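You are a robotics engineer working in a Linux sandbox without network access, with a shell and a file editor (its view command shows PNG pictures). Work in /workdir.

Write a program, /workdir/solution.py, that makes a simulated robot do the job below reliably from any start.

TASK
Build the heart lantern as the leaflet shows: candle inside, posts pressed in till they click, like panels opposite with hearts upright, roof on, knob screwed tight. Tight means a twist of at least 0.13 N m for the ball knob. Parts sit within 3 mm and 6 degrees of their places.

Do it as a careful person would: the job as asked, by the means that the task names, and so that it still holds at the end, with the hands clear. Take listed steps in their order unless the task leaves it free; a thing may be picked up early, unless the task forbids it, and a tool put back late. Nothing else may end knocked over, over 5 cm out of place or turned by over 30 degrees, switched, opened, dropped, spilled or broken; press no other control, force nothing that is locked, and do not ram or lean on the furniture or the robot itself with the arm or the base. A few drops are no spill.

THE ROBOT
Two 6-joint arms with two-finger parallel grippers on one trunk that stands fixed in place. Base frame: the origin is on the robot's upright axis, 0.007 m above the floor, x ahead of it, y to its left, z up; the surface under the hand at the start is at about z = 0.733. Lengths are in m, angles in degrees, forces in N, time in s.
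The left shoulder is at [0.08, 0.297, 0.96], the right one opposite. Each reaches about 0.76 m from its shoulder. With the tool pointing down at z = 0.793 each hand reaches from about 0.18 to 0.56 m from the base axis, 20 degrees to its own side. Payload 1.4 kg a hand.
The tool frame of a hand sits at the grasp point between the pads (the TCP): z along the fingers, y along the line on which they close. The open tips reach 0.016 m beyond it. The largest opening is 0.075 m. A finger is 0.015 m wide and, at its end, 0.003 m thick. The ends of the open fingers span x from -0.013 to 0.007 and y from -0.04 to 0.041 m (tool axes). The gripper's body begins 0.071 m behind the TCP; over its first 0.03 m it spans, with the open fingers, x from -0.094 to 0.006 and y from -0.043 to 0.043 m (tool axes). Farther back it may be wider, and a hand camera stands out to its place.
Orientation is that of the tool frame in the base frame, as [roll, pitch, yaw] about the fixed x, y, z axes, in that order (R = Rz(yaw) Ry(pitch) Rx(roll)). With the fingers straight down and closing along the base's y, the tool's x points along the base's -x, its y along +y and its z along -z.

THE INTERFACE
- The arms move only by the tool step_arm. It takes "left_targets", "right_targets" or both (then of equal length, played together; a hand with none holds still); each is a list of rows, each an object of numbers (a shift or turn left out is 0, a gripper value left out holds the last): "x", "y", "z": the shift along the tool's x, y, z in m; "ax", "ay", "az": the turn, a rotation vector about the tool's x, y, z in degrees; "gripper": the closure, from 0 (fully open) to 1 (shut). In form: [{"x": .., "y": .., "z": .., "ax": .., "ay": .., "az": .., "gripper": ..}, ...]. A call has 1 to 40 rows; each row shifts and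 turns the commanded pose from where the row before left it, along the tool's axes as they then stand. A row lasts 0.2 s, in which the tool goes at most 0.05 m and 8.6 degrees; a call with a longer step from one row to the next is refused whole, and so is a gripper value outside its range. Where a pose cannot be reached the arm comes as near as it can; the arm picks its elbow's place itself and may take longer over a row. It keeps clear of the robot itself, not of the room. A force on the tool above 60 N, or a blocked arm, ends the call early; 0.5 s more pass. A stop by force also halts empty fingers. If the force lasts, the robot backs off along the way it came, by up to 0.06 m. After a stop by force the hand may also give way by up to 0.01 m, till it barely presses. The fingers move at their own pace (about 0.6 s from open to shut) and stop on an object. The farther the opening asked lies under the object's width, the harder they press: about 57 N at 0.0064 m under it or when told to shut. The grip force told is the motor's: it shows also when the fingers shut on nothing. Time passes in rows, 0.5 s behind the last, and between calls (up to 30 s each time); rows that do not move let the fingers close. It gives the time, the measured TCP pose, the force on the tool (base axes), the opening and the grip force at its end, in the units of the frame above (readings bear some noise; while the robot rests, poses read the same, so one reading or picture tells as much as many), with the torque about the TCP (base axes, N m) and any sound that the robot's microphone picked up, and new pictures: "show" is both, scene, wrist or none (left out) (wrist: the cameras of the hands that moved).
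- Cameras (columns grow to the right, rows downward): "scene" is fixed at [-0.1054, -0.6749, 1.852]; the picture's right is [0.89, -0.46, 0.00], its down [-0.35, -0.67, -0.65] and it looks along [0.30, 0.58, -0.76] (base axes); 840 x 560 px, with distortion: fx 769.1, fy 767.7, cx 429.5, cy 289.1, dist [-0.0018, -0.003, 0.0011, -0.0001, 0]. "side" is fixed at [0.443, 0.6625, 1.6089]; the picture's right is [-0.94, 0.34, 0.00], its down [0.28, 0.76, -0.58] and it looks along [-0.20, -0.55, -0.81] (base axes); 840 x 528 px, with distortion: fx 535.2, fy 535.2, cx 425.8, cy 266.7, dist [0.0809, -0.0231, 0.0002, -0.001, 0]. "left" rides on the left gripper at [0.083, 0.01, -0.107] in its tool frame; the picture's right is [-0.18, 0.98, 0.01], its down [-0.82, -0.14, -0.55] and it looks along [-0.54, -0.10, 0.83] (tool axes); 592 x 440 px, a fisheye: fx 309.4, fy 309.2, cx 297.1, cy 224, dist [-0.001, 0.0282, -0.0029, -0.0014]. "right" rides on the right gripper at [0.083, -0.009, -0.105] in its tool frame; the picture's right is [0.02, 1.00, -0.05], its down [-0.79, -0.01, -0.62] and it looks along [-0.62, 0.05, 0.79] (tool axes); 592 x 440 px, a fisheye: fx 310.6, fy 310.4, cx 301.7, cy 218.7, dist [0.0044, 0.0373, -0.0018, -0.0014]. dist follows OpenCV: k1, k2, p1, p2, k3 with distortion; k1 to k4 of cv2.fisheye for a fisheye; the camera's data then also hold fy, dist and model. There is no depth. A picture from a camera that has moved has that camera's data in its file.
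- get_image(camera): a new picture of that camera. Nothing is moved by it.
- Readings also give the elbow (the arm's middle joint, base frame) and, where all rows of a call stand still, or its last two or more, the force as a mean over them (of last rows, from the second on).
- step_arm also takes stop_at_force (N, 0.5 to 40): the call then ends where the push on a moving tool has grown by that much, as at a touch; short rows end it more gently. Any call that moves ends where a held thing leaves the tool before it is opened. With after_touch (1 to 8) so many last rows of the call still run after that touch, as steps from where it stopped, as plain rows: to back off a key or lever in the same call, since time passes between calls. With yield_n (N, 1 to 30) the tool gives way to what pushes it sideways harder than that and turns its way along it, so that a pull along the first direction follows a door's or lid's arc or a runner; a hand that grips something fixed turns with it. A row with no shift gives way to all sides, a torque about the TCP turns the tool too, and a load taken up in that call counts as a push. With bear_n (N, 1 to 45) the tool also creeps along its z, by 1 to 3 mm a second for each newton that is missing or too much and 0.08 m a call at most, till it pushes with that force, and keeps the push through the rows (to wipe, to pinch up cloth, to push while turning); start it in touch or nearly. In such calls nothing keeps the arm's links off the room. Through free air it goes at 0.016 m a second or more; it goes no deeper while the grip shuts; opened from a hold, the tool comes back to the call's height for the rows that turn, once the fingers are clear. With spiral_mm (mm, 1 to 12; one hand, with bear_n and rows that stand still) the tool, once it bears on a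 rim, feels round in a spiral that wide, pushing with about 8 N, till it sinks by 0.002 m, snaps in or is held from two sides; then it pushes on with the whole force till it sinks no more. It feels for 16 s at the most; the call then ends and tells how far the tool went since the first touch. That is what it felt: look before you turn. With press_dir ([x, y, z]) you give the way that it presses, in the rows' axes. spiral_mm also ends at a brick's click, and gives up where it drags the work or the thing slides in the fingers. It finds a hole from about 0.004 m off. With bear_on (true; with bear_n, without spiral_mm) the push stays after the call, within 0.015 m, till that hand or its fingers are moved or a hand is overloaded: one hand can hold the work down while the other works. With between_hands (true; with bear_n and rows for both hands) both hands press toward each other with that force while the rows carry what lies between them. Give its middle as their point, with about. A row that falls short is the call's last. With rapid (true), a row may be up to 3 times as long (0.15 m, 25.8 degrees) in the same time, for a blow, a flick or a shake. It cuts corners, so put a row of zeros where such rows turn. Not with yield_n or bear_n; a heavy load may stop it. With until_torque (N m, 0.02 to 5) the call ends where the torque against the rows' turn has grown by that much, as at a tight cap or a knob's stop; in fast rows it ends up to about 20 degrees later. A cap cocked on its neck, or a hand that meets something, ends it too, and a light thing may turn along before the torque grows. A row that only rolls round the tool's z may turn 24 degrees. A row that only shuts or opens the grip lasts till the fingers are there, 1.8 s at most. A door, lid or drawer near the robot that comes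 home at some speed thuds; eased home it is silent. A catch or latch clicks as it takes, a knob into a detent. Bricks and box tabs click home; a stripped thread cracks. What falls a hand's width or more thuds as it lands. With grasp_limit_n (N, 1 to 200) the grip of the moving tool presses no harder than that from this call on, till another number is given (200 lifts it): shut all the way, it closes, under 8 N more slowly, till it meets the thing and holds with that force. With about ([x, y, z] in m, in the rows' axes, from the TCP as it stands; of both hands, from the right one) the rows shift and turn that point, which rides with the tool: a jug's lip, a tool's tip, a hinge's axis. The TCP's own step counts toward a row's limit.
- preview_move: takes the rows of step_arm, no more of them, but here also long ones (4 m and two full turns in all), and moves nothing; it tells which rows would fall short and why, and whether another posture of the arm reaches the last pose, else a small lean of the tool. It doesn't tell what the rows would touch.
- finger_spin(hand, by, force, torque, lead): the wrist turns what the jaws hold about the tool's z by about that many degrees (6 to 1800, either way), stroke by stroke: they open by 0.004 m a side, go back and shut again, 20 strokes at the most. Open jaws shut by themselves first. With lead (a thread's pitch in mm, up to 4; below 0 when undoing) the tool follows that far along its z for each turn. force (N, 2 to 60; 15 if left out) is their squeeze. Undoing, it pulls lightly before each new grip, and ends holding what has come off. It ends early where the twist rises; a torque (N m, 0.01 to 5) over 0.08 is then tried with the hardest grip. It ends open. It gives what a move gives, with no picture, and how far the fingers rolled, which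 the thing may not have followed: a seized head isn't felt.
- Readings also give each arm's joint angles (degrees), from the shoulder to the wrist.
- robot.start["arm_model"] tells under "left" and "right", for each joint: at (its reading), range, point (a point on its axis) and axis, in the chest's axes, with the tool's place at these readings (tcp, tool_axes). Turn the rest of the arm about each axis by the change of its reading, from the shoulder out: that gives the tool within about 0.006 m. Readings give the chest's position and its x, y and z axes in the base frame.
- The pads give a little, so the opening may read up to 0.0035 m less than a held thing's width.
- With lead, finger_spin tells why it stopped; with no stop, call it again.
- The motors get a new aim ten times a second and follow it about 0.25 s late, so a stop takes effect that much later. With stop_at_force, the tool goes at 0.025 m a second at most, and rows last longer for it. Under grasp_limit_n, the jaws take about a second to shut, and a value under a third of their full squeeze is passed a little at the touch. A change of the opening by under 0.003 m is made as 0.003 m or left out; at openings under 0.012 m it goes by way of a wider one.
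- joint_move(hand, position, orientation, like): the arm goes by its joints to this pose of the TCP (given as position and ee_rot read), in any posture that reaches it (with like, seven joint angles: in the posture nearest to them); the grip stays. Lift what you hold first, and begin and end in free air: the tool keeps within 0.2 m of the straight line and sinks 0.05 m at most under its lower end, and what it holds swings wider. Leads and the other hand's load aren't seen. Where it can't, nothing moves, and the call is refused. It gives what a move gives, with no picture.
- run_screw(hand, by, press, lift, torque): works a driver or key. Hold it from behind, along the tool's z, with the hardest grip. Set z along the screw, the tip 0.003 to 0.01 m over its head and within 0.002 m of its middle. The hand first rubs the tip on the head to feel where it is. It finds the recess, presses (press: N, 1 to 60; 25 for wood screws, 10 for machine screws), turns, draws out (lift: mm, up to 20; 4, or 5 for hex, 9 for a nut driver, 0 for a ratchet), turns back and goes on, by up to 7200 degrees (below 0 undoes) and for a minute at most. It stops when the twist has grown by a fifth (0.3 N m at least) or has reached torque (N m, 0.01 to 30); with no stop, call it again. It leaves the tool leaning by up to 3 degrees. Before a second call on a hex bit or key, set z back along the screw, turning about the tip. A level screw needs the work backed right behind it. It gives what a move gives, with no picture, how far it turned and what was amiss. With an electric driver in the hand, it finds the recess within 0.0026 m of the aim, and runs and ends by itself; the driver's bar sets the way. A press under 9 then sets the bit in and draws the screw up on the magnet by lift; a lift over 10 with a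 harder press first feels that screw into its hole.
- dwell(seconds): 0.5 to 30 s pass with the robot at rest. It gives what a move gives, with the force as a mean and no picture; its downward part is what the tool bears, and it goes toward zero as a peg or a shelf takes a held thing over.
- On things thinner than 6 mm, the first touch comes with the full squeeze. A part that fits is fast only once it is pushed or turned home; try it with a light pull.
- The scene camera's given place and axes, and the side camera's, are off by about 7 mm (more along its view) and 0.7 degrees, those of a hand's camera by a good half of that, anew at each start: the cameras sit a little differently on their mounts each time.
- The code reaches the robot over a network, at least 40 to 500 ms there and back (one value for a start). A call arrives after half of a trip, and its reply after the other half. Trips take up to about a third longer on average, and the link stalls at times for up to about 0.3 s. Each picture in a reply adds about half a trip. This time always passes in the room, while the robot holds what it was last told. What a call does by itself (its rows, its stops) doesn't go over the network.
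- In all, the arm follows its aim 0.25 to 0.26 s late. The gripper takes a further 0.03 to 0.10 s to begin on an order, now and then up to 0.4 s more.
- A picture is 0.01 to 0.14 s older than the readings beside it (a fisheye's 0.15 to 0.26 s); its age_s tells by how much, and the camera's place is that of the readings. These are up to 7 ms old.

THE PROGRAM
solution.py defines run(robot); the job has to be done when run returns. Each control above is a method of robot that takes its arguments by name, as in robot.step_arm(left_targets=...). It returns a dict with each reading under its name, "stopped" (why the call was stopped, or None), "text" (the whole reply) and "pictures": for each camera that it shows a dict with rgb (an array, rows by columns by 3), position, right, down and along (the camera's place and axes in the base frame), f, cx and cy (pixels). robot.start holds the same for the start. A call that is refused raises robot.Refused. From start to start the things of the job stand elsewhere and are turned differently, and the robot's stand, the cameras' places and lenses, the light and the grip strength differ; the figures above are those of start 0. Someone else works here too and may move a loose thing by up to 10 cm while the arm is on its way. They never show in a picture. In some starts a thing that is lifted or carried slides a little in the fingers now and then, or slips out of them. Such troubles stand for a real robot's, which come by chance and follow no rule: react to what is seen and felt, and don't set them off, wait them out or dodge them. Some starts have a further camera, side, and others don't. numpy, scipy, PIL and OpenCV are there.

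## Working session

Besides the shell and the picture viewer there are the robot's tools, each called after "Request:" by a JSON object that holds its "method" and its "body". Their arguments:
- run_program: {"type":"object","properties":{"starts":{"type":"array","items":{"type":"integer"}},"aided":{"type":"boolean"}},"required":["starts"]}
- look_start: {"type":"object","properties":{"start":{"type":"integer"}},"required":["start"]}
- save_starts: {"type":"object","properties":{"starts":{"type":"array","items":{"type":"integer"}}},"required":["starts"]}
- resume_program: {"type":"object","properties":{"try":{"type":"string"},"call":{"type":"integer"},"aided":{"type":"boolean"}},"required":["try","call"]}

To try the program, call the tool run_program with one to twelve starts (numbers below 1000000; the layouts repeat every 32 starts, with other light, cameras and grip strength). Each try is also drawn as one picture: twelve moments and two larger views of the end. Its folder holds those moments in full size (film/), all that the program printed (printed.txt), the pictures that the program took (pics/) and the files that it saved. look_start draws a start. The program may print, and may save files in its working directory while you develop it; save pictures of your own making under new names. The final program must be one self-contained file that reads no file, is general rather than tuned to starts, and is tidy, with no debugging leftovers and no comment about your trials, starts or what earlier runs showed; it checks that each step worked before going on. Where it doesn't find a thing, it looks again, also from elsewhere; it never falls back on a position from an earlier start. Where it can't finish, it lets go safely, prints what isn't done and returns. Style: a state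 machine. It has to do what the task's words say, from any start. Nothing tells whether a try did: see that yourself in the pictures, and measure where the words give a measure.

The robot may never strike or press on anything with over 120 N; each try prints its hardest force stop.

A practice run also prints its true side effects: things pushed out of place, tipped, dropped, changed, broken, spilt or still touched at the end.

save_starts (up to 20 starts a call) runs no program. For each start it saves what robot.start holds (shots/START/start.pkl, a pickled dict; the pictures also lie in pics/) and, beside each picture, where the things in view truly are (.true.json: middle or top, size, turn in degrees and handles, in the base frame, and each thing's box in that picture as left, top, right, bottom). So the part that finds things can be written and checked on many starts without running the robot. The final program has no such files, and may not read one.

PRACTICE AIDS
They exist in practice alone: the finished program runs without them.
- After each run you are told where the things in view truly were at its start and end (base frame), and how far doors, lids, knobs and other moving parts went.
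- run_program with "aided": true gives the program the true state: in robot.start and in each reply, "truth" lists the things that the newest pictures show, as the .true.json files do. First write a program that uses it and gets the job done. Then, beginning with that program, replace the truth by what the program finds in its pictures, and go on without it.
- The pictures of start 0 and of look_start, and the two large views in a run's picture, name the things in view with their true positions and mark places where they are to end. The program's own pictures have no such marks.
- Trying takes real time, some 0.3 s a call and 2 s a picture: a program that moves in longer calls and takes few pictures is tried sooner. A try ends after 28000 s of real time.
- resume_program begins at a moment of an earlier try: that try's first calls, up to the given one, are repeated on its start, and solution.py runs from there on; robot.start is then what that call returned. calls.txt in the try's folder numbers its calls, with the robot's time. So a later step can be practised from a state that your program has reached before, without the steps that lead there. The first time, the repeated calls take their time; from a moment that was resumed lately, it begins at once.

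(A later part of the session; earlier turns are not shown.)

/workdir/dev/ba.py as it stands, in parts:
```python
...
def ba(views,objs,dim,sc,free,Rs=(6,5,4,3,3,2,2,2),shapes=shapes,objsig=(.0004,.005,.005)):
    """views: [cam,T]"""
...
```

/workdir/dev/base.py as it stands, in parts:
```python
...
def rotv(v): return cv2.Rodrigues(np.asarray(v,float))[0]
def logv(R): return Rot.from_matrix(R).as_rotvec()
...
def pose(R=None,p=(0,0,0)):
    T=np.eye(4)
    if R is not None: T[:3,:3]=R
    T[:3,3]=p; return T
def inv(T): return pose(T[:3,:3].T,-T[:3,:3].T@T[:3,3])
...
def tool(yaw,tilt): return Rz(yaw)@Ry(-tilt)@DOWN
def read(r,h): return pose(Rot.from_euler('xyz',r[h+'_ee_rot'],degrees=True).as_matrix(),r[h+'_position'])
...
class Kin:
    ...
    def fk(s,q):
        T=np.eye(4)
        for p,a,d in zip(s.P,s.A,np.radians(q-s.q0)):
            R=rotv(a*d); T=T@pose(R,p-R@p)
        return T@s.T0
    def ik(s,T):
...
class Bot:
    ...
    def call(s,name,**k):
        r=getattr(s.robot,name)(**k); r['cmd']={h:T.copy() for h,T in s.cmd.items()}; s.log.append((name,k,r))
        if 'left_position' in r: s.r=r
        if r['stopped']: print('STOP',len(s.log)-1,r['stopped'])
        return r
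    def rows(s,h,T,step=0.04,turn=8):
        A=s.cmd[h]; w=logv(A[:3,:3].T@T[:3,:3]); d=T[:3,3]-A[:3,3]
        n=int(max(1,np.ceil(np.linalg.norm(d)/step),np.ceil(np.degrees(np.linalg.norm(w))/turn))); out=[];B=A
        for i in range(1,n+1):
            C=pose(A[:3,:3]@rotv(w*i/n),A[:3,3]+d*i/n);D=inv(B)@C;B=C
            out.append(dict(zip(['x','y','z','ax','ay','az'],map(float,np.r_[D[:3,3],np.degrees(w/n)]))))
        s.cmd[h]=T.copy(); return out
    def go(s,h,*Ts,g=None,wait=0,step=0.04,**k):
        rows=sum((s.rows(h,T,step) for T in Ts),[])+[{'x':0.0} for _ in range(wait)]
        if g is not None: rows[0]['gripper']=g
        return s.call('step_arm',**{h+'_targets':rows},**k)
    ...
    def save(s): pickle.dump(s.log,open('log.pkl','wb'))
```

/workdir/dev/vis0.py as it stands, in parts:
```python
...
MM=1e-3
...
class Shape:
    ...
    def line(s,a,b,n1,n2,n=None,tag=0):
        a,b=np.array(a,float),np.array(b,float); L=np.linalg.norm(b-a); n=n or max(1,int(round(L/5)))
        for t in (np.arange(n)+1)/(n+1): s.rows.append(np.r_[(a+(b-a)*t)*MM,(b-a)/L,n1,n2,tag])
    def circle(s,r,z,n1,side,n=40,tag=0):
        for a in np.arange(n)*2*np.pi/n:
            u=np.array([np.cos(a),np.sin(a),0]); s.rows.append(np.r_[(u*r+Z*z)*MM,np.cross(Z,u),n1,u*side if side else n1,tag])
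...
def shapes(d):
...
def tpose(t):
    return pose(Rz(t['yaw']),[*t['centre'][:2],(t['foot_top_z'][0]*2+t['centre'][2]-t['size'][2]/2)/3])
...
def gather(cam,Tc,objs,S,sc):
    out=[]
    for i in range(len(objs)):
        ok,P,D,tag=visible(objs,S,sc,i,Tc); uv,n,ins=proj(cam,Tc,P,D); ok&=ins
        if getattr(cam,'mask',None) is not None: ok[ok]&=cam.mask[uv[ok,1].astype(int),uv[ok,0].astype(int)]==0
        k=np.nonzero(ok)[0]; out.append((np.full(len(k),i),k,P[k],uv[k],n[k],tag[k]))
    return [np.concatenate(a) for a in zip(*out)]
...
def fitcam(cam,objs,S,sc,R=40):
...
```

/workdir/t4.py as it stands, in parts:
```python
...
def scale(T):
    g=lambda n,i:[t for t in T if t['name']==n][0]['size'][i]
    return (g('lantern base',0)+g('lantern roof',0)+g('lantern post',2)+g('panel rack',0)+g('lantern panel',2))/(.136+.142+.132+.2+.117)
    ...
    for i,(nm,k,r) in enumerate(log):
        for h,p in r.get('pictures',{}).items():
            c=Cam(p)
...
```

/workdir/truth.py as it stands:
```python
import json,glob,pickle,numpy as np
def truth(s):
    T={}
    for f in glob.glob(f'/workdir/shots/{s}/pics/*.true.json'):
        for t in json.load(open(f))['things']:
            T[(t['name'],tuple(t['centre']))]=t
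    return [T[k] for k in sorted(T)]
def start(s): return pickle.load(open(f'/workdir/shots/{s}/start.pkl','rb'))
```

```bash
cd /workdir; cat runs/007*/out.txt
```

```text
none [ 1.6 -0.5 -4.4] dq [-0.04  1.08 -0.56  0.18 -0.08 -0.23] F [0.6, 0.3, -1.3]
none [ 1.3 -1.4 -1.5] dq [ 0.17  0.51 -0.36 -0.05  0.09 -0.31] F [1.5, -0.2, 0.6]
none [ 0.7  0.5 -0.9] dq [ 0.04  0.3  -0.22  0.13  0.48  0.51] F [0.7, -0.6, 0.0]
none [-0.4  2.3  2.4] dq [-0.23 -0.13 -0.4   0.73  0.16  0.16] F [-1.2, 1.1, 0.2]
none [ 0.7 -0.2  3.2] dq [-0.07 -0.14 -0.49  0.33 -0.19 -0.25] F [0.3, -0.4, 0.6]
d10 [-0.7  0.1  0.2] dq [ 0.03 -0.15  0.16 -0.01 -0.02 -0.07] F [4.4, -2.6, 1.9]
d10 [-0.6  0.6  0.4] dq [-0.04 -0.18  0.15  0.03  0.02  0.06] F [-1.2, 0.7, -0.6]
d10 [-0.3 -1.  -0.8] dq [ 0.15  0.33 -0.3   0.28  0.02  0.05] F [0.4, 0.2, 0.5]
d10 [-0.4 -0.1 -1.3] dq [ 0.07  0.32 -0.19  0.28  0.06 -0.12] F [-1.2, -0.4, -0.7]
d10 [ 0.3  0.  -1. ] dq [ 0.02  0.07  0.13 -0.2   0.07 -0.07] F [-1.2, 0.2, -1.2]
d20 [-0.5  0.7 -2.4] dq [-0.07  0.14  0.32 -0.15 -0.06 -0.16] F [-0.5, -0.2, -0.4]
d20 [ 0.3  0.7 -1.8] dq [-0.11  0.1   0.25 -0.26 -0.04 -0.11] F [-1.1, -0.4, -1.1]
d20 [ 1.5 -0.4 -0.8] dq [-0.04  0.26 -0.15 -0.21 -0.01 -0.04] F [0.9, -0.1, 0.0]
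d20 [ 0.8  0.3 -1.7] dq [-0.14  0.24  0.04 -0.19 -0.18 -0.22] F [2.9, -1.7, 0.2]
d20 [ 0.7 -0.5 -1.2] dq [ 0.02  0.2   0.   -0.2   0.01  0.02] F [-0.2, 0.7, 0.4]
d10x2 [ 0.5  0.5 -2.5] dq [-0.1   0.27  0.18 -0.25 -0.07 -0.19] F [1.3, -1.7, 0.7]
d10x2 [ 1.2 -0.3 -3. ] dq [-0.04  0.3   0.28 -0.58 -0.01 -0.03] F [-1.0, 0.7, -1.0]
d10x2 [ 1.7 -0.2 -2.2] dq [-0.09  0.2   0.27 -0.67 -0.1  -0.27] F [0.0, -0.6, -0.2]
d10x2 [ 1.9 -0.9 -2.6] dq [-0.05  0.5  -0.08 -0.42 -0.15 -0.14] F [1.4, -0.1, -0.6]
d10x2 [ 1.7 -1.1 -2.2] dq [ 0.04  0.29  0.15 -0.64 -0.02 -0.06] F [0.9, 0.5, 1.2]
small20 [ 1.2 -1.6 -1.5] dq [ 0.09  0.32 -0.07 -0.35 -0.14 -0.11] F [0.6, -0.1, 1.2]
small20 [ 1.5 -0.2 -1.8] dq [-0.08  0.34 -0.05 -0.29 -0.09 -0.26] F [-0.2, -0.1, 0.4]
small20 [ 1.5 -0.5 -2.1] dq [-0.03  0.28  0.12 -0.5  -0.04 -0.12] F [0.3, -0.4, 0.3]
small20 [ 0.5 -0.2 -2.9] dq [-0.01  0.15  0.46 -0.61 -0.07 -0.2 ] F [-0.5, -0.4, -0.2]
small20 [ 1.1 -0.5 -2. ] dq [-0.05  0.1   0.35 -0.65 -0.15 -0.14] F [-0.2, 0.8, -1.2]
desc fast [ 1.2 -0.4  1.2] dq [-0.08 -0.39  0.36 -0.67 -0.23 -0.36] F [3.3, -0.9, 2.0]
desc fast [ 1.  -0.9 -1.3] dq [-0.12 -0.07  0.46 -0.79 -0.47 -0.21] F [-2.0, 0.4, -0.6]
desc fast [ 2.   0.9 -0.7] dq [-0.26 -0.24  0.58 -0.94 -0.2  -0.53] F [1.6, -0.7, 0.4]
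desc fast [ 1.7  0.5 -2.6] dq [-0.14  0.04  0.59 -0.93  0.02 -0.22] F [1.1, -1.0, 0.5]
desc slow [ 2.5 -0.3  0.1] dq [-0.04 -0.21  0.4  -0.98  0.16 -0.13] F [0.1, -0.1, 0.7]
desc slow [ 2.7 -0.5 -0.4] dq [-0.03  0.32 -0.29 -0.33  0.12 -0.21] F [0.1, -1.1, 0.3]
desc slow [ 2.2 -0.1  0.8] dq [-0.1  -0.21  0.21 -0.71 -0.04 -0.37] F [2.8, -0.5, 2.0]
desc slow [ 3.1 -0.1  0.9] dq [-0.16  0.07 -0.2  -0.47 -0.09 -0.52] F [0.7, -0.3, 0.4]
desc vslow [ 2.8 -0.5  0.2] dq [-0.21  0.34 -0.45 -0.19 -0.34 -0.38] F [1.0, -0.5, 0.6]
desc vslow [ 3.3 -1.2  3.5] dq [-0.18  0.3  -1.11  0.31 -0.4  -0.26] F [0.3, -0.1, 1.5]
desc vslow [ 3.5 -0.1  4.6] dq [-0.13  0.23 -1.27  0.54  0.09 -0.31] F [1.2, 0.1, 1.1]
desc vslow [ 3.6 -2.5  6.7] dq [ 0.09  0.47 -2.08  1.1  -0.11 -0.29] F [0.4, -0.7, -0.5]
0.09 0.10 0.12 0.25 0.23 0.32 0.32 0.46 0.60 0.50 0.50 0.49 0.39 0.48 0.33 0.33 0.19 0.19 0.01 -0.14 -0.20 joint 0
0.55 0.60 0.98 0.97 0.99 1.00 0.95 0.88 1.30 1.32 1.37 1.37 1.18 1.18 1.11 1.16 0.86 0.89 0.90 0.42 0.41 joint 1
-1.43 -1.44 -1.07 -0.70 -0.75 -0.74 -0.55 -0.52 -0.44 -0.45 -0.47 -0.80 -1.15 -1.53 -1.56 -1.56 -1.83 -2.13 -2.30 -2.53 -1.95 joint 2
0.66 0.60 0.61 0.61 0.65 1.71 1.73 1.66 1.64 1.63 1.63 1.62 1.62 1.90 1.50 1.50 0.62 0.58 0.62 0.76 0.76 joint 3
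none [-1.5 -1.4 -4.2] dq [ 0.16  0.62 -0.01  0.18 -0.22  0.24] F [0.5, 0.3, -0.8]
none [ 1.2 -1.9 -2. ] dq [ 0.25  0.26  0.14 -0.6   0.11 -0.24] F [1.5, -0.8, 0.2]
none [ 2.4 -0.8 -1.2] dq [ 0.1   0.58 -0.51 -0.07  0.44  0.37] F [0.4, -1.1, 1.2]
none [-2.8  1.1 -0.9] dq [ 0.18 -0.38  0.67  0.02  0.49  0.54] F [-0.9, 1.3, -0.7]
none [ 0.6 -0.4  3.5] dq [-0.04 -0.24 -0.41  0.25 -0.18 -0.22] F [-0.1, 0.3, 0.7]
d10 [ 0.1  0.4 -0.9] dq [-0.02  0.18 -0.07  0.09  0.09 -0.02] F [0.5, -0.3, 0.5]
d10 [-0.2  0.  -1.3] dq [ 0.02  0.06  0.19 -0.16  0.04  0.11] F [-0.6, -0.5, -1.0]
d10 [-0.8  1.5 -2.2] dq [-0.19 -0.01  0.46 -0.15 -0.1   0.01] F [-0.7, 0.3, -0.2]
d10 [ 0.   0.2 -0.3] dq [-0.03  0.08 -0.05  0.07 -0.01 -0.03] F [0.4, 0.7, -0.7]
d10 [ 0.1  0.5 -1. ] dq [-0.07  0.08  0.11 -0.09 -0.03 -0.07] F [-0.4, 0.1, 0.0]
d20 [-0.4  0.4 -0.9] dq [-0.03 -0.21  0.5  -0.39 -0.01 -0.03] F [0.1, 0.9, -0.8]
d20 [ 0.4  0.3 -1.7] dq [-0.07  0.16  0.15 -0.22 -0.02 -0.06] F [2.1, -0.5, 0.6]
d20 [ 0.6 -0.6  0.3] dq [ 0.04  0.08 -0.16 -0.02 -0.02 -0.06] F [-1.0, 1.0, 0.0]
d20 [ 0.9  0.1 -1.4] dq [-0.02  0.28 -0.08 -0.11  0.13  0.07] F [-0.6, 0.0, -0.3]
d20 [ 0.3 -1.2 -2.3] dq [ 0.1   0.39 -0.03 -0.16 -0.03  0.19] F [0.4, -0.1, 0.5]
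d10x2 [-0.4 -0.8 -2. ] dq [ 0.09  0.11  0.29 -0.3  -0.07  0.08] F [-1.1, 0.5, -0.9]
d10x2 [ 0.8 -0.2 -2.8] dq [ 0.02  0.3   0.21 -0.42  0.07 -0.08] F [-1.0, 0.6, -1.0]
d10x2 [-0.4 -0.5 -2.5] dq [ 0.09  0.08  0.44 -0.42 -0.   -0.01] F [1.0, -0.5, 0.7]
d10x2 [ 0.9 -1.1 -2.4] dq [ 0.08  0.22  0.27 -0.59 -0.08 -0.21] F [-4.1, 2.0, -1.4]
d10x2 [ 1.1 -0.6 -1.7] dq [-0.04  0.2   0.13 -0.43 -0.22 -0.32] F [-0.2, -0.2, -1.0]
small20 [ 0.2 -0.8 -2.5] dq [ 0.13  0.24  0.24 -0.37  0.08 -0.07] F [0.0, 0.2, -0.5]
small20 [ 1.2 -1.2 -1.7] dq [ 0.09  0.38 -0.12 -0.26  0.03  0.08] F [-1.1, 1.0, -0.7]
small20 [ 0.  -0.9 -3.5] dq [ 0.08  0.03  0.78 -0.9  -0.07  0.07] F [3.7, -1.8, 1.3]
small20 [ 0.4 -0.2 -3. ] dq [-0.01  0.13  0.51 -0.64 -0.07 -0.19] F [-0.5, 0.2, -0.5]
small20 [ 0.5 -0.5 -4.2] dq [-0.01  0.    0.98 -1.19 -0.14 -0.1 ] F [1.4, -0.2, 0.0]
desc fast [ 0.1 -0.6 -1.4] dq [ 0.02 -0.29  0.77 -0.88 -0.16 -0.17] F [-1.9, 0.8, -0.2]
desc fast [ 0.1 -1.4 -2.7] dq [ 0.09 -0.01  0.66 -0.85 -0.24 -0.11] F [0.8, -1.2, 0.7]
desc fast [ 1.4  0.3 -0.9] dq [-0.09 -0.21  0.56 -0.86  0.04 -0.18] F [0.4, -0.6, 2.1]
desc fast [ 0.7  0.2 -5.4] dq [ 0.05 -0.1   1.41 -1.61  0.21 -0.24] F [1.5, -1.2, 0.7]
desc slow [ 1.8  0.  -0.4] dq [-0.07 -0.19  0.45 -0.86  0.08 -0.07] F [0.6, 0.2, 1.1]
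desc slow [ 1.7  0.  -0.3] dq [ 0.   -0.12  0.32 -0.69  0.16 -0.37] F [0.1, 0.4, 0.2]
desc slow [ 1.7 -0.9 -1. ] dq [ 0.01 -0.03  0.35 -0.82 -0.07 -0.18] F [0.5, -1.0, 0.7]
desc slow [ 1.8  1.  -1.3] dq [-0.21 -0.19  0.63 -0.94 -0.04 -0.39] F [-2.9, 0.9, -0.9]
desc vslow [ 2.2 -1.2  0.3] dq [-0.07  0.19 -0.25 -0.34 -0.26 -0.16] F [0.9, -0.5, 0.9]
desc vslow [ 2.7 -1.5  1.1] dq [-0.11  0.5  -0.89  0.19 -0.41 -0.29] F [0.7, 0.8, 0.7]
desc vslow [ 1.9 -1.4  4. ] dq [ 0.14  0.22 -1.15  0.63  0.15 -0.15] F [-1.0, 0.2, 0.2]
desc vslow [ 3.7 -1.7  4.8] dq [-0.07  0.62 -1.87  0.95 -0.3  -0.54] F [1.8, -0.2, 0.4]
0.09 0.12 0.10 0.20 0.35 0.49 0.47 0.54 0.73 0.66 0.67 0.53 0.50 0.42 0.40 0.37 0.11 -0.09 -0.10 -0.17 -0.35 joint 0
0.67 0.64 0.59 0.63 1.00 1.05 1.05 1.03 1.06 1.06 1.06 1.02 1.02 1.04 1.01 0.88 1.00 1.00 0.82 0.91 0.92 joint 1
-1.58 -1.64 -1.49 -1.25 -1.21 -1.01 -1.04 -0.84 -0.34 -0.34 -0.46 -0.50 -0.93 -1.38 -1.31 -1.43 -1.44 -1.52 -1.51 -1.77 -1.79 joint 2
0.66 0.68 0.67 0.80 0.80 0.80 1.89 1.73 1.73 1.73 1.73 1.73 1.37 1.41 1.32 1.30 1.02 1.00 1.02 0.64 0.68 joint 3
```

```bash
cd /workdir; cat > solution.py <<'E'
import sys; sys.path.insert(0,'/workdir/dev')
from base import *
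def run(robot):
    b=Bot(robot); rng=np.random.default_rng(1); h='left'; K=b.kin[h]; out=open('out.txt','w')
    T0=pose(tool(0,20),[.45,.3,.96]); q0=K.ik(T0)[0]
    def p(): return ','.join('%.1f'%v for v in (read(b.r,h)[:3,3]-T0[:3,3])*1000)
    def w(*a): print(*a,end=' | ',file=out)
    def nl(t): print('\n'+t,end=': ',file=out)
    sh=lambda T,d:pose(T[:3,:3],T[:3,3]+d)
    def home():
        b.go(h,sh(T0,[0,.01,.03]))
        b.call('joint_move',hand=h,position=list(T0[:3,3]),orientation=list(Rot.from_matrix(T0[:3,:3]).as_euler('xyz',degrees=True))); b.cmd[h]=T0.copy()
    nl('home')
    for i in range(5): home(); w(p())
    nl('dwell')
    for i in range(4): b.call('dwell',seconds=.5); w(p(),b.r[h+'_mean force'])
    nl('tiny')
    for i in range(10): b.go(h,sh(T0,[0,0,1e-5*(-1)**i])); w(p())
    nl('20 tiny rows')
    for i in range(6): b.go(h,*[sh(T0,[0,0,1e-5*(-1)**k]) for k in range(20)]); w(p())
    home(); nl('fast down up')
    for i in range(10): b.go(h,sh(T0,[0,0,.02]),T0); w(p())
    home(); nl('2 calls')
    for i in range(10): b.go(h,sh(T0,[0,0,.02]));b.go(h,T0); w(p())
    home(); nl('slow down')
    for i in range(6): b.go(h,sh(T0,[0,0,.02]));b.go(h,T0,step=.0007); w(p())
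    home(); nl('slow down + wait')
    for i in range(6): b.go(h,sh(T0,[0,0,.02]));b.go(h,T0,step=.0007,wait=4); w(p())
    home(); nl('slow y')
    for i in range(6): b.go(h,sh(T0,[0,.02,0]));b.go(h,T0,step=.0007); w(p())
    for ax in range(3):
        home(); nl('1mm steps')
        for i in list(range(9))+list(range(7,-1,-1)): b.go(h,sh(T0,np.eye(3)[ax]*i*.001)); w(p())
    home(); nl('step+dwell')
    for i in range(3):
        b.go(h,sh(T0,[.002*(i+1),0,0])); w('S',p(),b.r[h+'_wrist_force'][0])
        for k in range(3): b.call('dwell',seconds=.5); w(p(),b.r[h+'_mean force'][0])
E
```

```text
(no output)
```

Request:
{"method": "run_program", "body": {"starts": [2]}}

```text
start 2: the program ran to its end; ended at 280 s after 177 calls; force stops 0; side effects: none; picture: runs/008_start2/film.png
truly, at the start (base frame, m): lantern base middle [0.375, -0.019, 0.773], turned -97.0 degrees; flameless candle middle [0.412, 0.313, 0.798], turned -117.0 degrees; lantern panel middle [0.568, 0.153, 0.823], turned 94.0 degrees; lantern panel middle [0.53, 0.156, 0.823], turned 95.0 degrees; lantern panel middle [0.422, 0.146, 0.823], turned 95.0 degrees; lantern panel middle [0.476, 0.151, 0.823], turned 95.0 degrees; lantern roof middle [0.334, -0.331, 0.793], turned 8.0 degrees; lantern post middle [0.498, -0.424, 0.832], turned -89.0 degrees; lantern post middle [0.497, -0.365, 0.832], turned -173.0 degrees; lantern post middle [0.496, -0.306, 0.832], turned -5.0 degrees; lantern post middle [0.495, -0.247, 0.832], turned -89.0 degrees; ball knob middle [0.382, -0.207, 0.772], turned -71.0 degrees; post rack middle [0.496, -0.335, 0.768], turned 91.0 degrees; lantern project board middle [0.432, -0.053, 0.754], turned -101.0 degrees; panel rack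 middle [0.503, 0.154, 0.772], turned -175.0 degrees
truly, at the end (base frame, m): lantern base middle [0.375, -0.019, 0.773], turned -97.0 degrees; flameless candle middle [0.412, 0.313, 0.798], turned -117.0 degrees; lantern panel middle [0.568, 0.153, 0.823], turned 94.0 degrees; lantern panel middle [0.53, 0.156, 0.823], turned 95.0 degrees; lantern panel middle [0.422, 0.146, 0.823], turned 95.0 degrees; lantern panel middle [0.476, 0.151, 0.823], turned 95.0 degrees; lantern roof middle [0.334, -0.331, 0.793], turned 8.0 degrees; lantern post middle [0.498, -0.424, 0.832], turned -89.0 degrees; lantern post middle [0.497, -0.365, 0.832], turned -173.0 degrees; lantern post middle [0.496, -0.306, 0.832], turned -5.0 degrees; lantern post middle [0.495, -0.247, 0.832], turned -89.0 degrees; ball knob middle [0.382, -0.207, 0.772], turned -71.0 degrees; panel rack middle [0.503, 0.154, 0.772], turned -175.0 degrees; post rack middle [0.496, -0.335, 0.768], turned 91.0 degrees; lantern project board middle [0.432, -0.053, 0.754], turned -101.0 degrees
```

```bash
cd /workdir; cat runs/008*/out.txt
```

```text
home: 0.5,0.5,0.6 | 0.3,0.8,0.4 | 0.4,0.4,0.0 | 0.5,0.6,0.5 | 0.0,0.2,0.3 | 
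dwell: -0.1,0.2,0.3 [1.31, 0.25, 0.49] | -0.1,0.2,0.3 [1.22, 0.35, 0.36] | -0.1,0.2,0.3 [0.99, 0.3, 0.62] | -0.1,0.2,0.3 [0.92, 0.14, 0.25] | 
tiny: -0.1,0.2,0.3 | -0.1,0.2,0.3 | -0.1,0.2,0.3 | -0.1,0.2,0.3 | -0.1,0.2,0.3 | -0.1,0.2,0.3 | -0.1,0.2,0.3 | -0.1,0.2,0.3 | -0.1,0.2,0.3 | -0.1,0.2,0.3 | 
20 tiny rows: -0.1,0.2,0.3 | -0.1,0.2,0.2 | -0.1,0.2,0.2 | -0.1,0.2,0.2 | -0.1,0.2,0.2 | -0.1,0.2,0.2 | 
fast down up: -0.2,0.5,0.6 | 0.1,-0.3,1.0 | 0.1,-0.1,0.5 | 0.3,-0.1,1.4 | 0.6,-0.6,1.7 | 1.4,-1.1,2.8 | 0.8,-0.2,2.8 | 1.4,-0.9,2.8 | 1.0,-0.8,1.9 | 0.8,0.5,1.8 | 
2 calls: -0.5,0.0,0.1 | 0.7,-1.4,0.3 | 0.5,-1.3,2.0 | 0.1,-1.5,1.6 | -0.1,-1.4,1.8 | -1.0,-1.7,0.1 | -0.6,-0.6,0.8 | -1.1,-0.1,-0.4 | -0.3,0.0,2.0 | -0.5,-0.2,2.3 | 
slow down: 0.3,-0.1,3.1 | 0.7,0.0,5.6 | 1.6,0.0,7.6 | 1.6,-0.4,8.6 | 1.5,-0.8,9.6 | 2.8,-0.6,13.7 | 
slow down + wait: 0.4,0.4,1.9 | 1.2,-0.1,4.0 | 1.0,-0.2,6.4 | 1.9,-0.3,8.5 | 2.3,-0.1,10.4 | 2.6,-0.1,11.8 | 
slow y: 0.0,-1.0,-1.0 | -0.6,-0.8,-1.7 | 0.1,-1.0,-1.0 | -0.3,-0.8,-0.9 | -0.5,-1.4,-0.9 | -0.5,-1.3,-1.0 | 
1mm steps: 0.3,0.7,0.8 | 0.5,0.6,0.7 | 0.5,0.6,0.8 | 0.7,0.2,0.3 | 1.5,0.8,-0.2 | 3.3,-0.1,0.3 | 4.3,0.0,0.7 | 5.9,0.1,1.0 | 6.1,-0.1,0.3 | 6.0,0.1,0.4 | 6.0,0.1,0.3 | 6.0,0.2,0.3 | 4.0,-0.4,-1.6 | 3.6,0.1,-1.4 | 2.2,0.1,-1.0 | 1.5,0.0,-1.3 | 0.3,0.8,-1.3 | 
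1mm steps: 0.3,0.1,-0.8 | 0.3,1.3,-0.9 | 0.2,1.3,-1.0 | 0.2,2.4,-0.8 | 0.4,3.1,-1.0 | 0.3,4.2,-1.0 | 0.2,5.5,-1.0 | 0.2,5.8,-1.0 | 0.2,7.3,-1.0 | -0.5,6.6,-1.2 | -0.5,6.8,-1.3 | -0.5,5.5,-1.4 | -0.4,5.6,-1.3 | -0.4,4.1,-1.4 | -0.2,3.0,-1.6 | -0.3,1.3,-1.3 | -0.2,0.0,-1.3 | 
1mm steps: 0.6,0.0,0.8 | 0.2,-0.1,0.5 | 0.3,0.0,0.4 | 0.1,0.3,0.2 | -0.5,0.4,0.5 | -0.8,0.3,0.6 | -1.2,0.3,1.4 | -0.5,0.1,3.2 | -0.8,0.2,3.7 | -0.7,0.1,3.7 | -0.6,1.2,3.8 | -0.6,0.2,2.6 | -0.6,0.5,2.7 | -0.3,0.3,1.9 | -0.3,0.3,1.6 | -0.2,0.2,0.5 | -0.3,0.2,-0.5 | 
step+dwell: S 1.1,0.6,0.9 -1.0 | 1.1,0.6,0.9 -0.6 | 1.1,0.6,0.9 -0.84 | 1.1,0.6,0.9 -0.5 | S 2.9,-0.1,0.2 -5.4 | 3.3,0.0,0.5 -1.58 | 3.3,0.0,0.5 -1.28 | 3.3,0.0,0.5 -1.64 | S 5.7,0.2,0.5 -3.4 | 5.7,-0.1,0.2 -1.41 | 5.7,-0.1,0.2 -1.39 | 5.7,-0.1,0.2 -1.41 | 
```

```bash
cd /workdir; python3 - <<'E'
s=open('dev/base.py').read()
s=s.replace("""D=inv(B)@C;B=C
            out.append(dict(zip(['x','y','z','ax','ay','az'],map(float,np.r_[D[:3,3],np.degrees(w/n)]))))
        s.cmd[h]=T.copy(); return out""","""D=inv(B)@C
            t=D[:3,3].round(4); a=np.degrees(logv(D[:3,:3])).round(1); B=B@pose(rotv(np.radians(a)),t)
            out.append(dict(zip(['x','y','z','ax','ay','az'],map(float,np.r_[t,a]))))
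        s.cmd[h]=B; return out""")
open('dev/base.py','w').write(s)
E
cat > solution.py <<'E'
import sys; sys.path.insert(0,'/workdir/dev')
from base import *
def run(robot):
    b=Bot(robot); rng=np.random.default_rng(1); h='left'; K=b.kin[h]; out=open('out.txt','w')
    T0=pose(tool(-10,20),[.42,.13,.96]); q0=K.ik(T0)[0]
    def p(): 
        R=read(b.r,h); return ','.join('%.1f'%v for v in (R[:3,3]-T0[:3,3])*1000)+'/'+','.join('%.1f'%v for v in np.degrees(logv(R[:3,:3]@T0[:3,:3].T)))
    def w(*a): print(*a,end=' | ',file=out)
    def nl(t): print('\n'+t,end=': ',file=out)
    sh=lambda T,d:pose(T[:3,:3],T[:3,3]+d)
    def jm(T): b.call('joint_move',hand=h,position=list(T[:3,3]),orientation=list(Rot.from_matrix(T[:3,:3]).as_euler('xyz',degrees=True))); b.cmd[h]=T.copy()
    def away(): b.go(h,K.fk(q0+rng.choice([-2,2],6)))
    def home(): away(); jm(T0)
    nl('home')
    for i in range(6): home(); w(p())
    home(); nl('slow down')
    for i in range(6): b.go(h,sh(T0,[0,0,.02]));b.go(h,T0,step=.0007); w(p())
    home(); nl('mid down')
    for i in range(6): b.go(h,sh(T0,[0,0,.02]));b.go(h,T0,step=.003); w(p())
    home(); nl('rot .14')
    for i in range(3): b.call('step_arm',left_targets=[{'az':.14}]*20+[{'az':-2.8}]); w(p())
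    for name,amp,n in(('d6',1,6),('d10',1,10),('d10big',1.6,10),('d20big',1.6,20)):
        home(); nl(name)
        for i in range(7):
            away(); A=np.array([.5,.9,.9,.7,.5,.8])*amp
            b.go(h,T0,*[K.fk(q0+A*(-1)**k*(1-k/n)) for k in range(n+1)]); w(p())
    home(); nl('jm steps')
    for i in range(8): jm(sh(T0,[.0005*i,0,0])); w(p(),b.r['time_s'])
E
```

```text
(no output)
```

Request:
{"method": "run_program", "body": {"starts": [2]}}

```text
start 2: the program ran to its end; ended at 223 s after 119 calls; force stops 0; side effects: none; picture: runs/009_start2/film.png
truly, at the start (base frame, m): lantern base middle [0.375, -0.019, 0.773], turned -97.0 degrees; flameless candle middle [0.412, 0.313, 0.798], turned -117.0 degrees; lantern panel middle [0.568, 0.153, 0.823], turned 94.0 degrees; lantern panel middle [0.53, 0.156, 0.823], turned 95.0 degrees; lantern panel middle [0.422, 0.146, 0.823], turned 95.0 degrees; lantern panel middle [0.476, 0.151, 0.823], turned 95.0 degrees; lantern roof middle [0.334, -0.331, 0.793], turned 8.0 degrees; lantern post middle [0.498, -0.424, 0.832], turned -89.0 degrees; lantern post middle [0.497, -0.365, 0.832], turned -173.0 degrees; lantern post middle [0.496, -0.306, 0.832], turned -5.0 degrees; lantern post middle [0.495, -0.247, 0.832], turned -89.0 degrees; ball knob middle [0.382, -0.207, 0.772], turned -71.0 degrees; post rack middle [0.496, -0.335, 0.768], turned 91.0 degrees; lantern project board middle [0.432, -0.053, 0.754], turned -101.0 degrees; panel rack middle [0.503, 0.154, 0.772], turned -175.0 degrees
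truly, at the end (base frame, m): lantern base middle [0.375, -0.019, 0.773], turned -97.0 degrees; flameless candle middle [0.412, 0.313, 0.798], turned -117.0 degrees; lantern panel middle [0.568, 0.153, 0.823], turned 94.0 degrees; lantern panel middle [0.53, 0.156, 0.823], turned 95.0 degrees; lantern panel middle [0.422, 0.146, 0.823], turned 95.0 degrees; lantern panel middle [0.476, 0.151, 0.823], turned 95.0 degrees; lantern roof middle [0.334, -0.331, 0.793], turned 8.0 degrees; lantern post middle [0.498, -0.424, 0.832], turned -89.0 degrees; lantern post middle [0.497, -0.365, 0.832], turned -173.0 degrees; lantern post middle [0.496, -0.306, 0.832], turned -5.0 degrees; lantern post middle [0.495, -0.247, 0.832], turned -89.0 degrees; ball knob middle [0.382, -0.207, 0.772], turned -71.0 degrees; panel rack middle [0.503, 0.154, 0.772], turned -175.0 degrees; post rack middle [0.496, -0.335, 0.768], turned 91.0 degrees; lantern project board middle [0.432, -0.053, 0.754], turned -101.0 degrees; lantern leaflet middle [0.774, -0.066, 0.876], turned -118.0 degrees
```

```bash
cd /workdir; cat runs/009*/out.txt
```

```text
home: -1.4,1.5,-4.2/0.2,0.7,-0.1 | 1.0,-1.0,-2.5/0.2,-0.0,-0.2 | 2.1,0.6,-1.8/0.4,0.0,0.4 | -1.9,1.8,0.3/0.2,-0.1,0.6 | -0.6,-0.9,3.0/-0.1,-0.1,-0.4 | -0.2,0.6,1.0/-0.2,-0.4,-0.2 | 
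slow down: -0.9,-1.1,2.4/-0.3,0.0,-0.2 | -0.7,-0.5,2.3/-0.2,0.0,-0.2 | 0.2,-1.0,3.0/-0.3,-0.0,-0.2 | -1.0,-1.0,1.1/-0.2,0.1,-0.2 | -0.7,-0.7,1.5/-0.2,0.1,-0.2 | -0.4,-0.5,1.1/-0.2,0.1,-0.2 | 
mid down: -0.1,-0.9,3.2/-0.3,-0.3,-0.0 | -0.4,-0.4,2.7/-0.3,-0.2,-0.0 | -0.9,-0.3,1.5/-0.3,-0.1,-0.1 | -0.3,-0.7,1.8/-0.3,-0.2,-0.1 | -0.3,-1.2,2.8/-0.2,-0.3,-0.2 | -0.3,-1.0,2.1/-0.2,-0.3,-0.2 | 
rot .14: -0.7,-0.7,-0.9/0.3,0.2,-0.5 | -0.1,-0.4,-0.9/0.0,0.1,-0.3 | 0.3,-1.3,0.3/0.1,-0.0,-0.5 | 
d6: -0.2,0.3,0.0/-0.1,0.1,0.1 | 1.5,-0.5,-0.1/0.1,0.1,-0.1 | -0.1,0.6,-1.7/0.1,0.2,-0.1 | 1.0,0.4,-1.3/-0.2,0.0,-0.1 | 0.3,1.0,-0.1/-0.1,0.1,0.3 | 0.2,-0.2,-1.1/0.0,0.1,0.0 | -0.5,-0.2,-1.8/0.1,0.1,-0.2 | 
d10: -0.2,0.9,-1.1/0.0,0.1,-0.1 | 0.8,0.1,-2.1/0.1,0.1,0.0 | -0.9,-0.4,-1.1/0.1,0.2,0.0 | -0.5,0.2,0.5/0.1,-0.0,-0.1 | 0.4,0.1,0.4/-0.0,-0.1,-0.1 | 0.0,0.8,-0.5/-0.1,0.2,-0.1 | -0.6,-0.3,-0.2/0.0,0.2,-0.2 | 
d10big: 0.1,0.2,-0.2/-0.1,-0.1,-0.1 | -0.4,0.1,0.1/-0.1,0.0,-0.0 | -0.9,0.3,-1.7/0.1,0.2,-0.2 | -0.3,0.3,-0.5/0.0,0.2,-0.1 | -0.2,0.5,-0.2/0.0,0.0,-0.1 | -0.6,-0.4,-1.0/0.2,0.2,-0.1 | -0.6,-1.8,-0.4/0.1,-0.1,-0.3 | 
d20big: -0.6,-0.7,0.6/0.1,0.1,0.0 | -0.1,0.1,0.4/0.0,0.2,0.0 | 0.2,0.7,0.7/0.1,0.1,-0.2 | 0.0,-0.9,-0.4/0.0,0.1,0.0 | -0.5,0.3,-1.3/0.0,0.1,0.0 | -0.4,-0.4,0.2/0.0,0.0,-0.1 | -0.3,-0.1,-0.1/0.1,0.1,-0.2 | 
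jm steps: 1.6,-0.4,3.5/-0.1,-0.8,-0.2 217.2 | 1.6,-0.4,3.5/-0.1,-0.8,-0.2 218.0 | 1.6,-0.4,3.5/-0.1,-0.8,-0.2 218.8 | 1.7,-0.7,1.7/0.0,-0.5,-0.2 219.7 | 1.6,-0.6,1.7/0.0,-0.5,-0.2 220.5 | 2.0,0.3,0.4/0.1,-0.4,-0.0 221.3 | 2.0,0.3,0.5/0.1,-0.4,-0.0 222.1 | 2.0,0.3,0.5/0.1,-0.4,-0.0 222.9 | 
```

```bash
cd /workdir
cat > t7.py <<'E'
import sys,os; sys.path.insert(0,'/workdir/dev')
from ba import *
from truth import *
from t4 import scale
dim={'bh': 23, 'bw': 68, 'H': 50, 'hw': 5.9, 'ri': 24.25, 'ro': 26.85, 'rz': 30.5, 'pw': 10, 'gw': 2.5, 'gd': 4.7, 'ch': 57, 'cr': 22.4, 'rw': 71, 'r0': 2.62, 'r1': 14.67, 'rin': 65.71, 'kw': 17.84, 'k0': 40.79, 'k1': 61.07, 'pt': 2, 'pl': 44.0, 'kr': 15}
S=shapes(dim); out={}
for s in sorted(map(int,os.listdir('shots'))):
    objs=[(t['name'],tpose(t)) for t in truth(s) if t['name'] in S and not t['tilt']]; sc=scale(truth(s)); d=start(s)
    for h,p in d['pictures'].items():
        c=Cam(p)
        if c.fish:
            b=cv2.GaussianBlur(c.rgb,(0,0),2).astype(int); m=((b.max(2)<80)&(b[...,0]-b[...,2]<10)).astype(np.uint8); m[:180]=0
            c.mask=cv2.dilate(cv2.morphologyEx(m,cv2.MORPH_OPEN,np.ones((5,5))),np.ones((9,9)))
        try: T,q=fitcam(c,objs,S,sc)
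        except Exception: q=0
        if q>.5: out[s,h]=(T,q)
pickle.dump(out,open('v/startcams.pkl','wb')); print(len(out))
E
cat > t8.py <<'E'
import sys; sys.path.insert(0,'/workdir/dev')
import ba as B
from ba import *
def measure(img,uv,n,R):
    t=np.arange(-R-2,R+2.01,.5); tg=np.c_[n[:,1],-n[:,0]]; prof=0
    for o in(-1.2,0,1.2):
        m=(uv[:,None]+n[:,None]*t[None,:,None]+tg[:,None]*o).astype(np.float32); prof=prof+cv2.remap(img,m,None,cv2.INTER_CUBIC,borderMode=cv2.BORDER_REPLICATE)/3
    G=lambda p:np.linalg.norm((p[:,4:]+p[:,3:-1]-p[:,1:-3]-p[:,:-4])/3,axis=2)
    g0=G(prof)[:,1:-1]; g=G(np.maximum(prof/100,0)**2.2); t=t[3:-3]
    a,b,c=g[:,:-2],g[:,1:-1],g[:,2:]; pk=(b>=a)&(b>c); sc=pk*np.sqrt(g0)*np.exp(-.5*(t/(R*.7))**2); k=sc.argmax(1); i=np.arange(len(k))
    a,b,c=a[i,k],b[i,k],c[i,k]
    return t[k]+np.clip(.25*(a-c)/(a-2*b+c-1e-9),-1,1),np.where(pk[i,k],g0[i,k],0)
B.measure=measure
for s in(3,8,23):
    V,objs,sc=pickle.load(open(f'v/V_{s}.pkl','rb'))
    dim={'bh': 23, 'bw': 68, 'H': 50, 'hw': 5.9, 'ri': 24, 'ro': 27, 'rz': 30.5, 'pw': 10, 'gw': 2.5, 'gd': 4.7, 'ch': 57, 'cr': 22.4, 'rw': 71, 'r0': 2.62, 'r1': 14.67, 'rin': 65.71, 'kw': 17.84, 'k0': 40.79, 'k1': 61.07, 'pt': 2, 'pl': 44.0, 'kr': 15}
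    ba([[c,T] for i,h,c,T,q in V],objs,dim,sc,list(dim),Rs=(2,2,1.5,1.5,1.5))
E
export OMP_NUM_THREADS=1 OPENBLAS_NUM_THREADS=1; (python3 t7.py & python3 t8.py; wait)
cat > t9.py <<'E'
import sys,os; sys.path.insert(0,'/workdir/dev')
from ba import *
from truth import *
from t4 import scale
C=pickle.load(open('v/startcams.pkl','rb'))
S=shapes({'bh': 23, 'bw': 68, 'H': 50, 'hw': 5.9, 'ri': 24.25, 'ro': 26.85, 'rz': 30.5, 'pw': 10, 'gw': 2.5, 'gd': 4.7, 'ch': 57, 'cr': 22.4, 'rw': 71, 'r0': 2.62, 'r1': 14.67, 'rin': 65.71, 'kw': 17.84, 'k0': 40.79, 'k1': 61.07, 'pt': 2, 'pl': 44.0, 'kr': 15})
for k in S: S[k].rows=[];S[k].cyl=[];S[k].ball=[]
names=['basetop','baseside','post','panel','candletop','knob','roofgrey','rack','board','candleside']
def pt(n,p,nr,t): S[n].rows.append(np.r_[np.array(p)*MM,X,nr,nr,names.index(t)])
for u,v in Q:
    pt('lantern base',u*48+Z*23,Z,'basetop');pt('lantern base',u*68+Z*12,u-.3*Z,'baseside');pt('lantern base',u*95,Z,'board')
    pt('lantern post',u*10+v*6.3+Z*90,u-.2*Z,'post'); pt('flameless candle',u*14+Z*57,Z,'candletop'); pt('flameless candle',u*22.5+Z*30,u-.2*Z,'candleside'); pt('lantern roof',u*48+Z*25,Z,'roofgrey')
for k in(1,-1): pt('lantern panel',[0,2*k,108],Y*k-.2*Z,'panel'); pt('post rack',[60*k,20,21],Z,'rack');pt('post rack',[60*k,-20,21],Z,'rack')
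pt('ball knob',[0,0,13],Z,'knob')
rows=[]
for (s,h),(T,q) in C.items():
    objs=[(t['name'],tpose(t)) for t in truth(s) if t['name'] in S and not t['tilt']]; c=Cam(start(s)['pictures'][h]); im=cv2.blur(c.rgb.astype(float),(3,3))
    o,k,P,uv,n,tag=gather(c,T,objs,S,scale(truth(s))); col=im[uv[:,1].round().astype(int),uv[:,0].round().astype(int)]
    L=np.log(im[::4,::4].reshape(-1,3)+4); ch=L[:,[0,2]]-L[:,[1]]; m=(L[:,1]>3.3)&(L.max(1)<5.5); wb=np.median(ch[m],0)
    for t,cc in zip(tag,col): l=np.log(cc+4); rows.append([t,l[0]-l[1],l[2]-l[1],l[1],*wb,c.fish])
R=np.array(rows); np.save('v/cols.npy',R)
im=np.full((1000,1600,3),255,np.uint8); cols=[(0,80,200),(0,0,0),(0,140,0),(255,0,255),(0,200,200),(0,0,255),(128,128,128),(255,160,0),(255,0,0),(120,200,120)]
for r in R:
    c=cols[int(r[0])]
    for x0,y0,x,y in((200,300,r[1]*400,-r[2]*400+-100),(1000,300,(r[1]-r[4])*400,-(r[2]-r[5])*400-100),(200,1000,(r[1]-r[2])*350,-(r[3]-2)*130)): cv2.circle(im,(int(x0+x),int(y0+y)),1,c,-1)
for x0 in(200,1000):
    for k in range(-2,8): cv2.line(im,(x0+k*80,0),(x0+k*80,520),(0,0,0) if k==0 else (210,210,210))
for k in range(-2,5): cv2.line(im,(0,200+k*80),(1600,200+k*80),(0,0,0) if k==0 else (210,210,210))
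for i,n in enumerate(names): cv2.putText(im,n,(1000,600+25*i),0,.7,cols[i],2)
cv2.imwrite('v/a.png',im)
for i,n in enumerate(names): print(n,np.percentile(R[R[:,0]==i][:,1:4],[20,50,80],axis=0).T.round(2).tolist())
E
python3 t9.py
```

```text
0.161 {'bh': 23.72, 'bw': 68.0, 'H': 50.0, 'hw': 6.5, 'ri': 24.04, 'ro': 26.96, 'rz': 30.75, 'pw': 9.96, 'gw': 2.95, 'gd': 5.17, 'ch': 55.87, 'cr': 22.16, 'rw': 70.82, 'r0': 1.63, 'r1': 15.04, 'rin': 65.1, 'kw': 17.84, 'k0': 39.67, 'k1': 61.56, 'pt': 2.14, 'pl': 43.97, 'kr': 15.08}
0.156 {'bh': 23.8, 'bw': 68.04, 'H': 50.01, 'hw': 6.49, 'ri': 24.11, 'ro': 26.93, 'rz': 30.68, 'pw': 9.94, 'gw': 2.92, 'gd': 5.13, 'ch': 56.41, 'cr': 21.95, 'rw': 70.69, 'r0': 1.61, 'r1': 15.19, 'rin': 65.08, 'kw': 17.89, 'k0': 39.77, 'k1': 61.4, 'pt': 2.12, 'pl': 43.99, 'kr': 15.21}
0.143 {'bh': 23.66, 'bw': 68.01, 'H': 50.01, 'hw': 6.53, 'ri': 24.14, 'ro': 26.87, 'rz': 30.6, 'pw': 9.98, 'gw': 2.97, 'gd': 5.19, 'ch': 56.21, 'cr': 22.04, 'rw': 70.78, 'r0': 2.17, 'r1': 14.93, 'rin': 65.09, 'kw': 17.8, 'k0': 39.67, 'k1': 61.41, 'pt': 2.11, 'pl': 43.93, 'kr': 15.0}
208Traceback (most recent call last):
  File "/workdir/t9.py", line 18, in <module>
    o,k,P,uv,n,tag=gather(c,T,objs,S,scale(truth(s))); col=im[uv[:,1].round().astype(int),uv[:,0].round().astype(int)]
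                   ~~~~~~^^^^^^^^^^^^^^^^^^^^^^^^^^^^
  File "/workdir/dev/vis0.py", line 87, in gather
    ok,P,D,tag=visible(objs,S,sc,i,Tc); uv,n,ins=proj(cam,Tc,P,D); ok&=ins
               ~~~~~~~^^^^^^^^^^^^^^^^
  File "/workdir/dev/vis0.py", line 59, in visible
    n,T=objs[i]; eye=app(inv(T),Tc[:3,3])/sc; R=S[n].all(eye); e=unit(eye-R[:,:3])
                                                                          ~^^^^^^
IndexError: too many indices for array: array is 1-dimensional, but 2 were indexed
```

View /workdir/v/a.png

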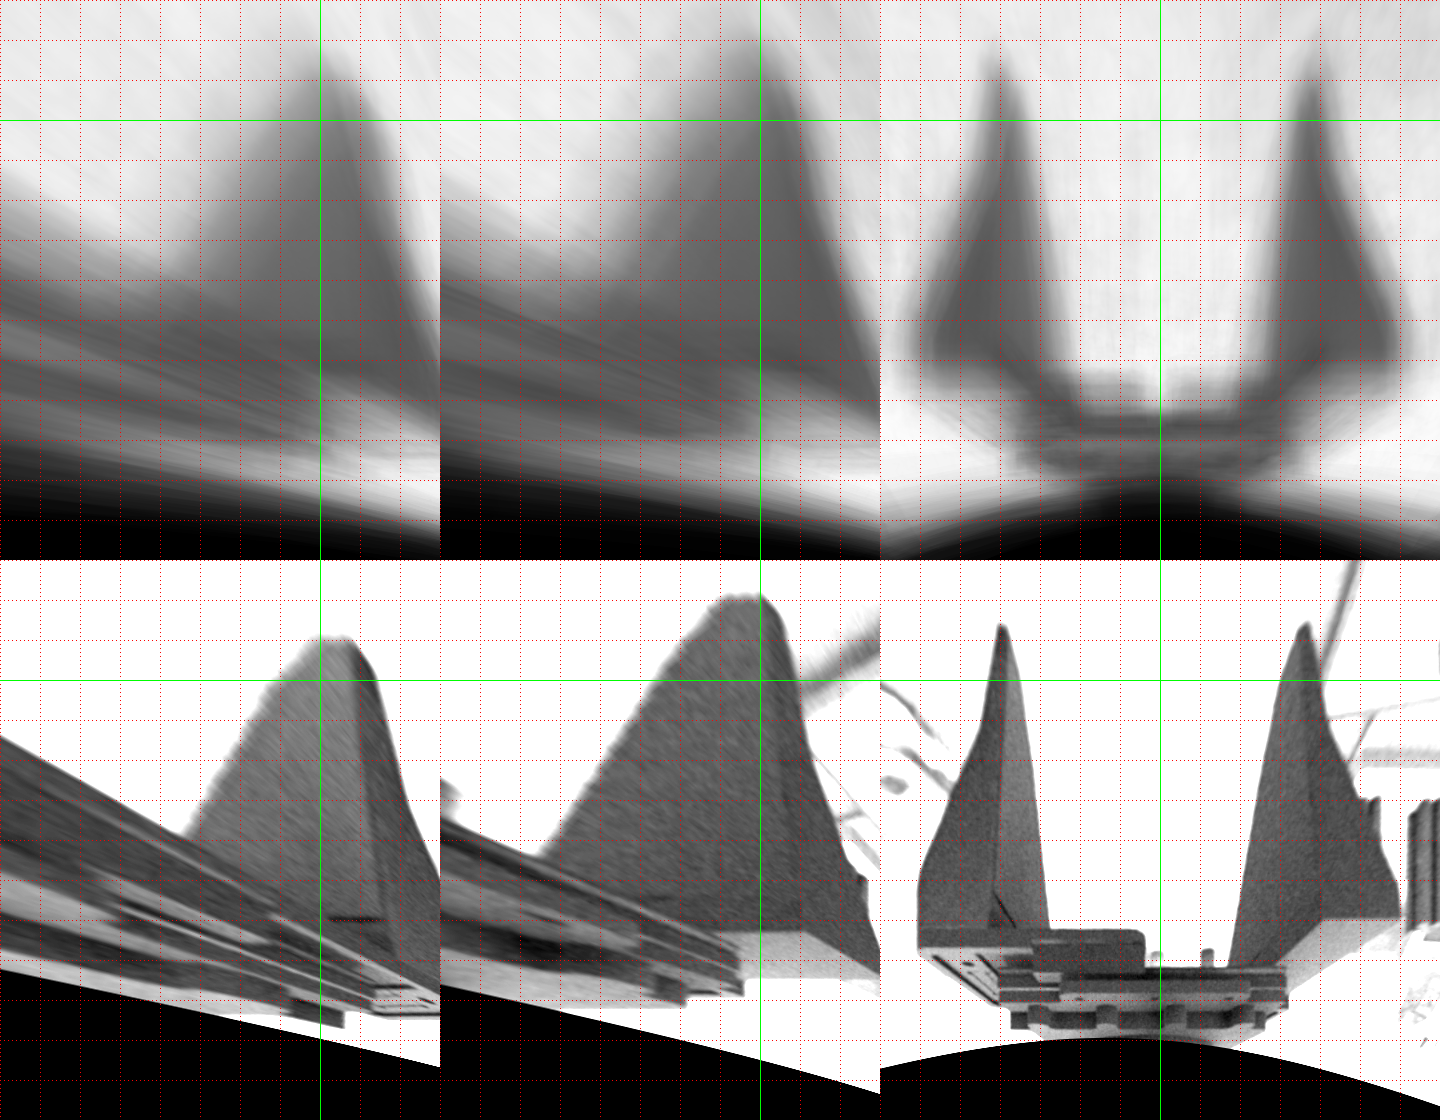

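```bash
cd /workdir
sed -i "s/^pt('ball knob'/pt('panel rack',[0,0,0],-Z,'rack');pt('ball knob'/" t9.py; python3 t9.py
```

```text
basetop [[0.29, 0.35, 0.4], [-0.39, -0.3, -0.19], [4.36, 4.46, 4.57]]
baseside [[0.33, 0.38, 0.44], [-0.46, -0.36, -0.22], [3.52, 3.62, 3.74]]
post [[0.06, 0.31, 0.42], [-0.41, -0.28, -0.06], [3.69, 3.86, 4.05]]
panel [[0.05, 0.15, 0.58], [-0.05, 0.02, 0.17], [4.22, 4.55, 4.91]]
candletop [[0.0, 0.05, 0.11], [-0.19, -0.13, -0.07], [5.26, 5.4, 5.51]]
knob [[1.11, 1.25, 1.44], [-0.01, 0.18, 0.43], [3.63, 3.84, 4.01]]
roofgrey [[-0.02, 0.02, 0.07], [-0.02, 0.03, 0.07], [4.8, 4.94, 5.05]]
rack [[0.08, 0.14, 0.2], [-0.29, -0.22, -0.16], [4.9, 5.09, 5.23]]
board [[-0.09, -0.04, 0.0], [0.02, 0.08, 0.12], [4.6, 4.76, 4.89]]
candleside [[0.03, 0.08, 0.13], [-0.21, -0.15, -0.09], [4.76, 4.89, 5.03]]
```

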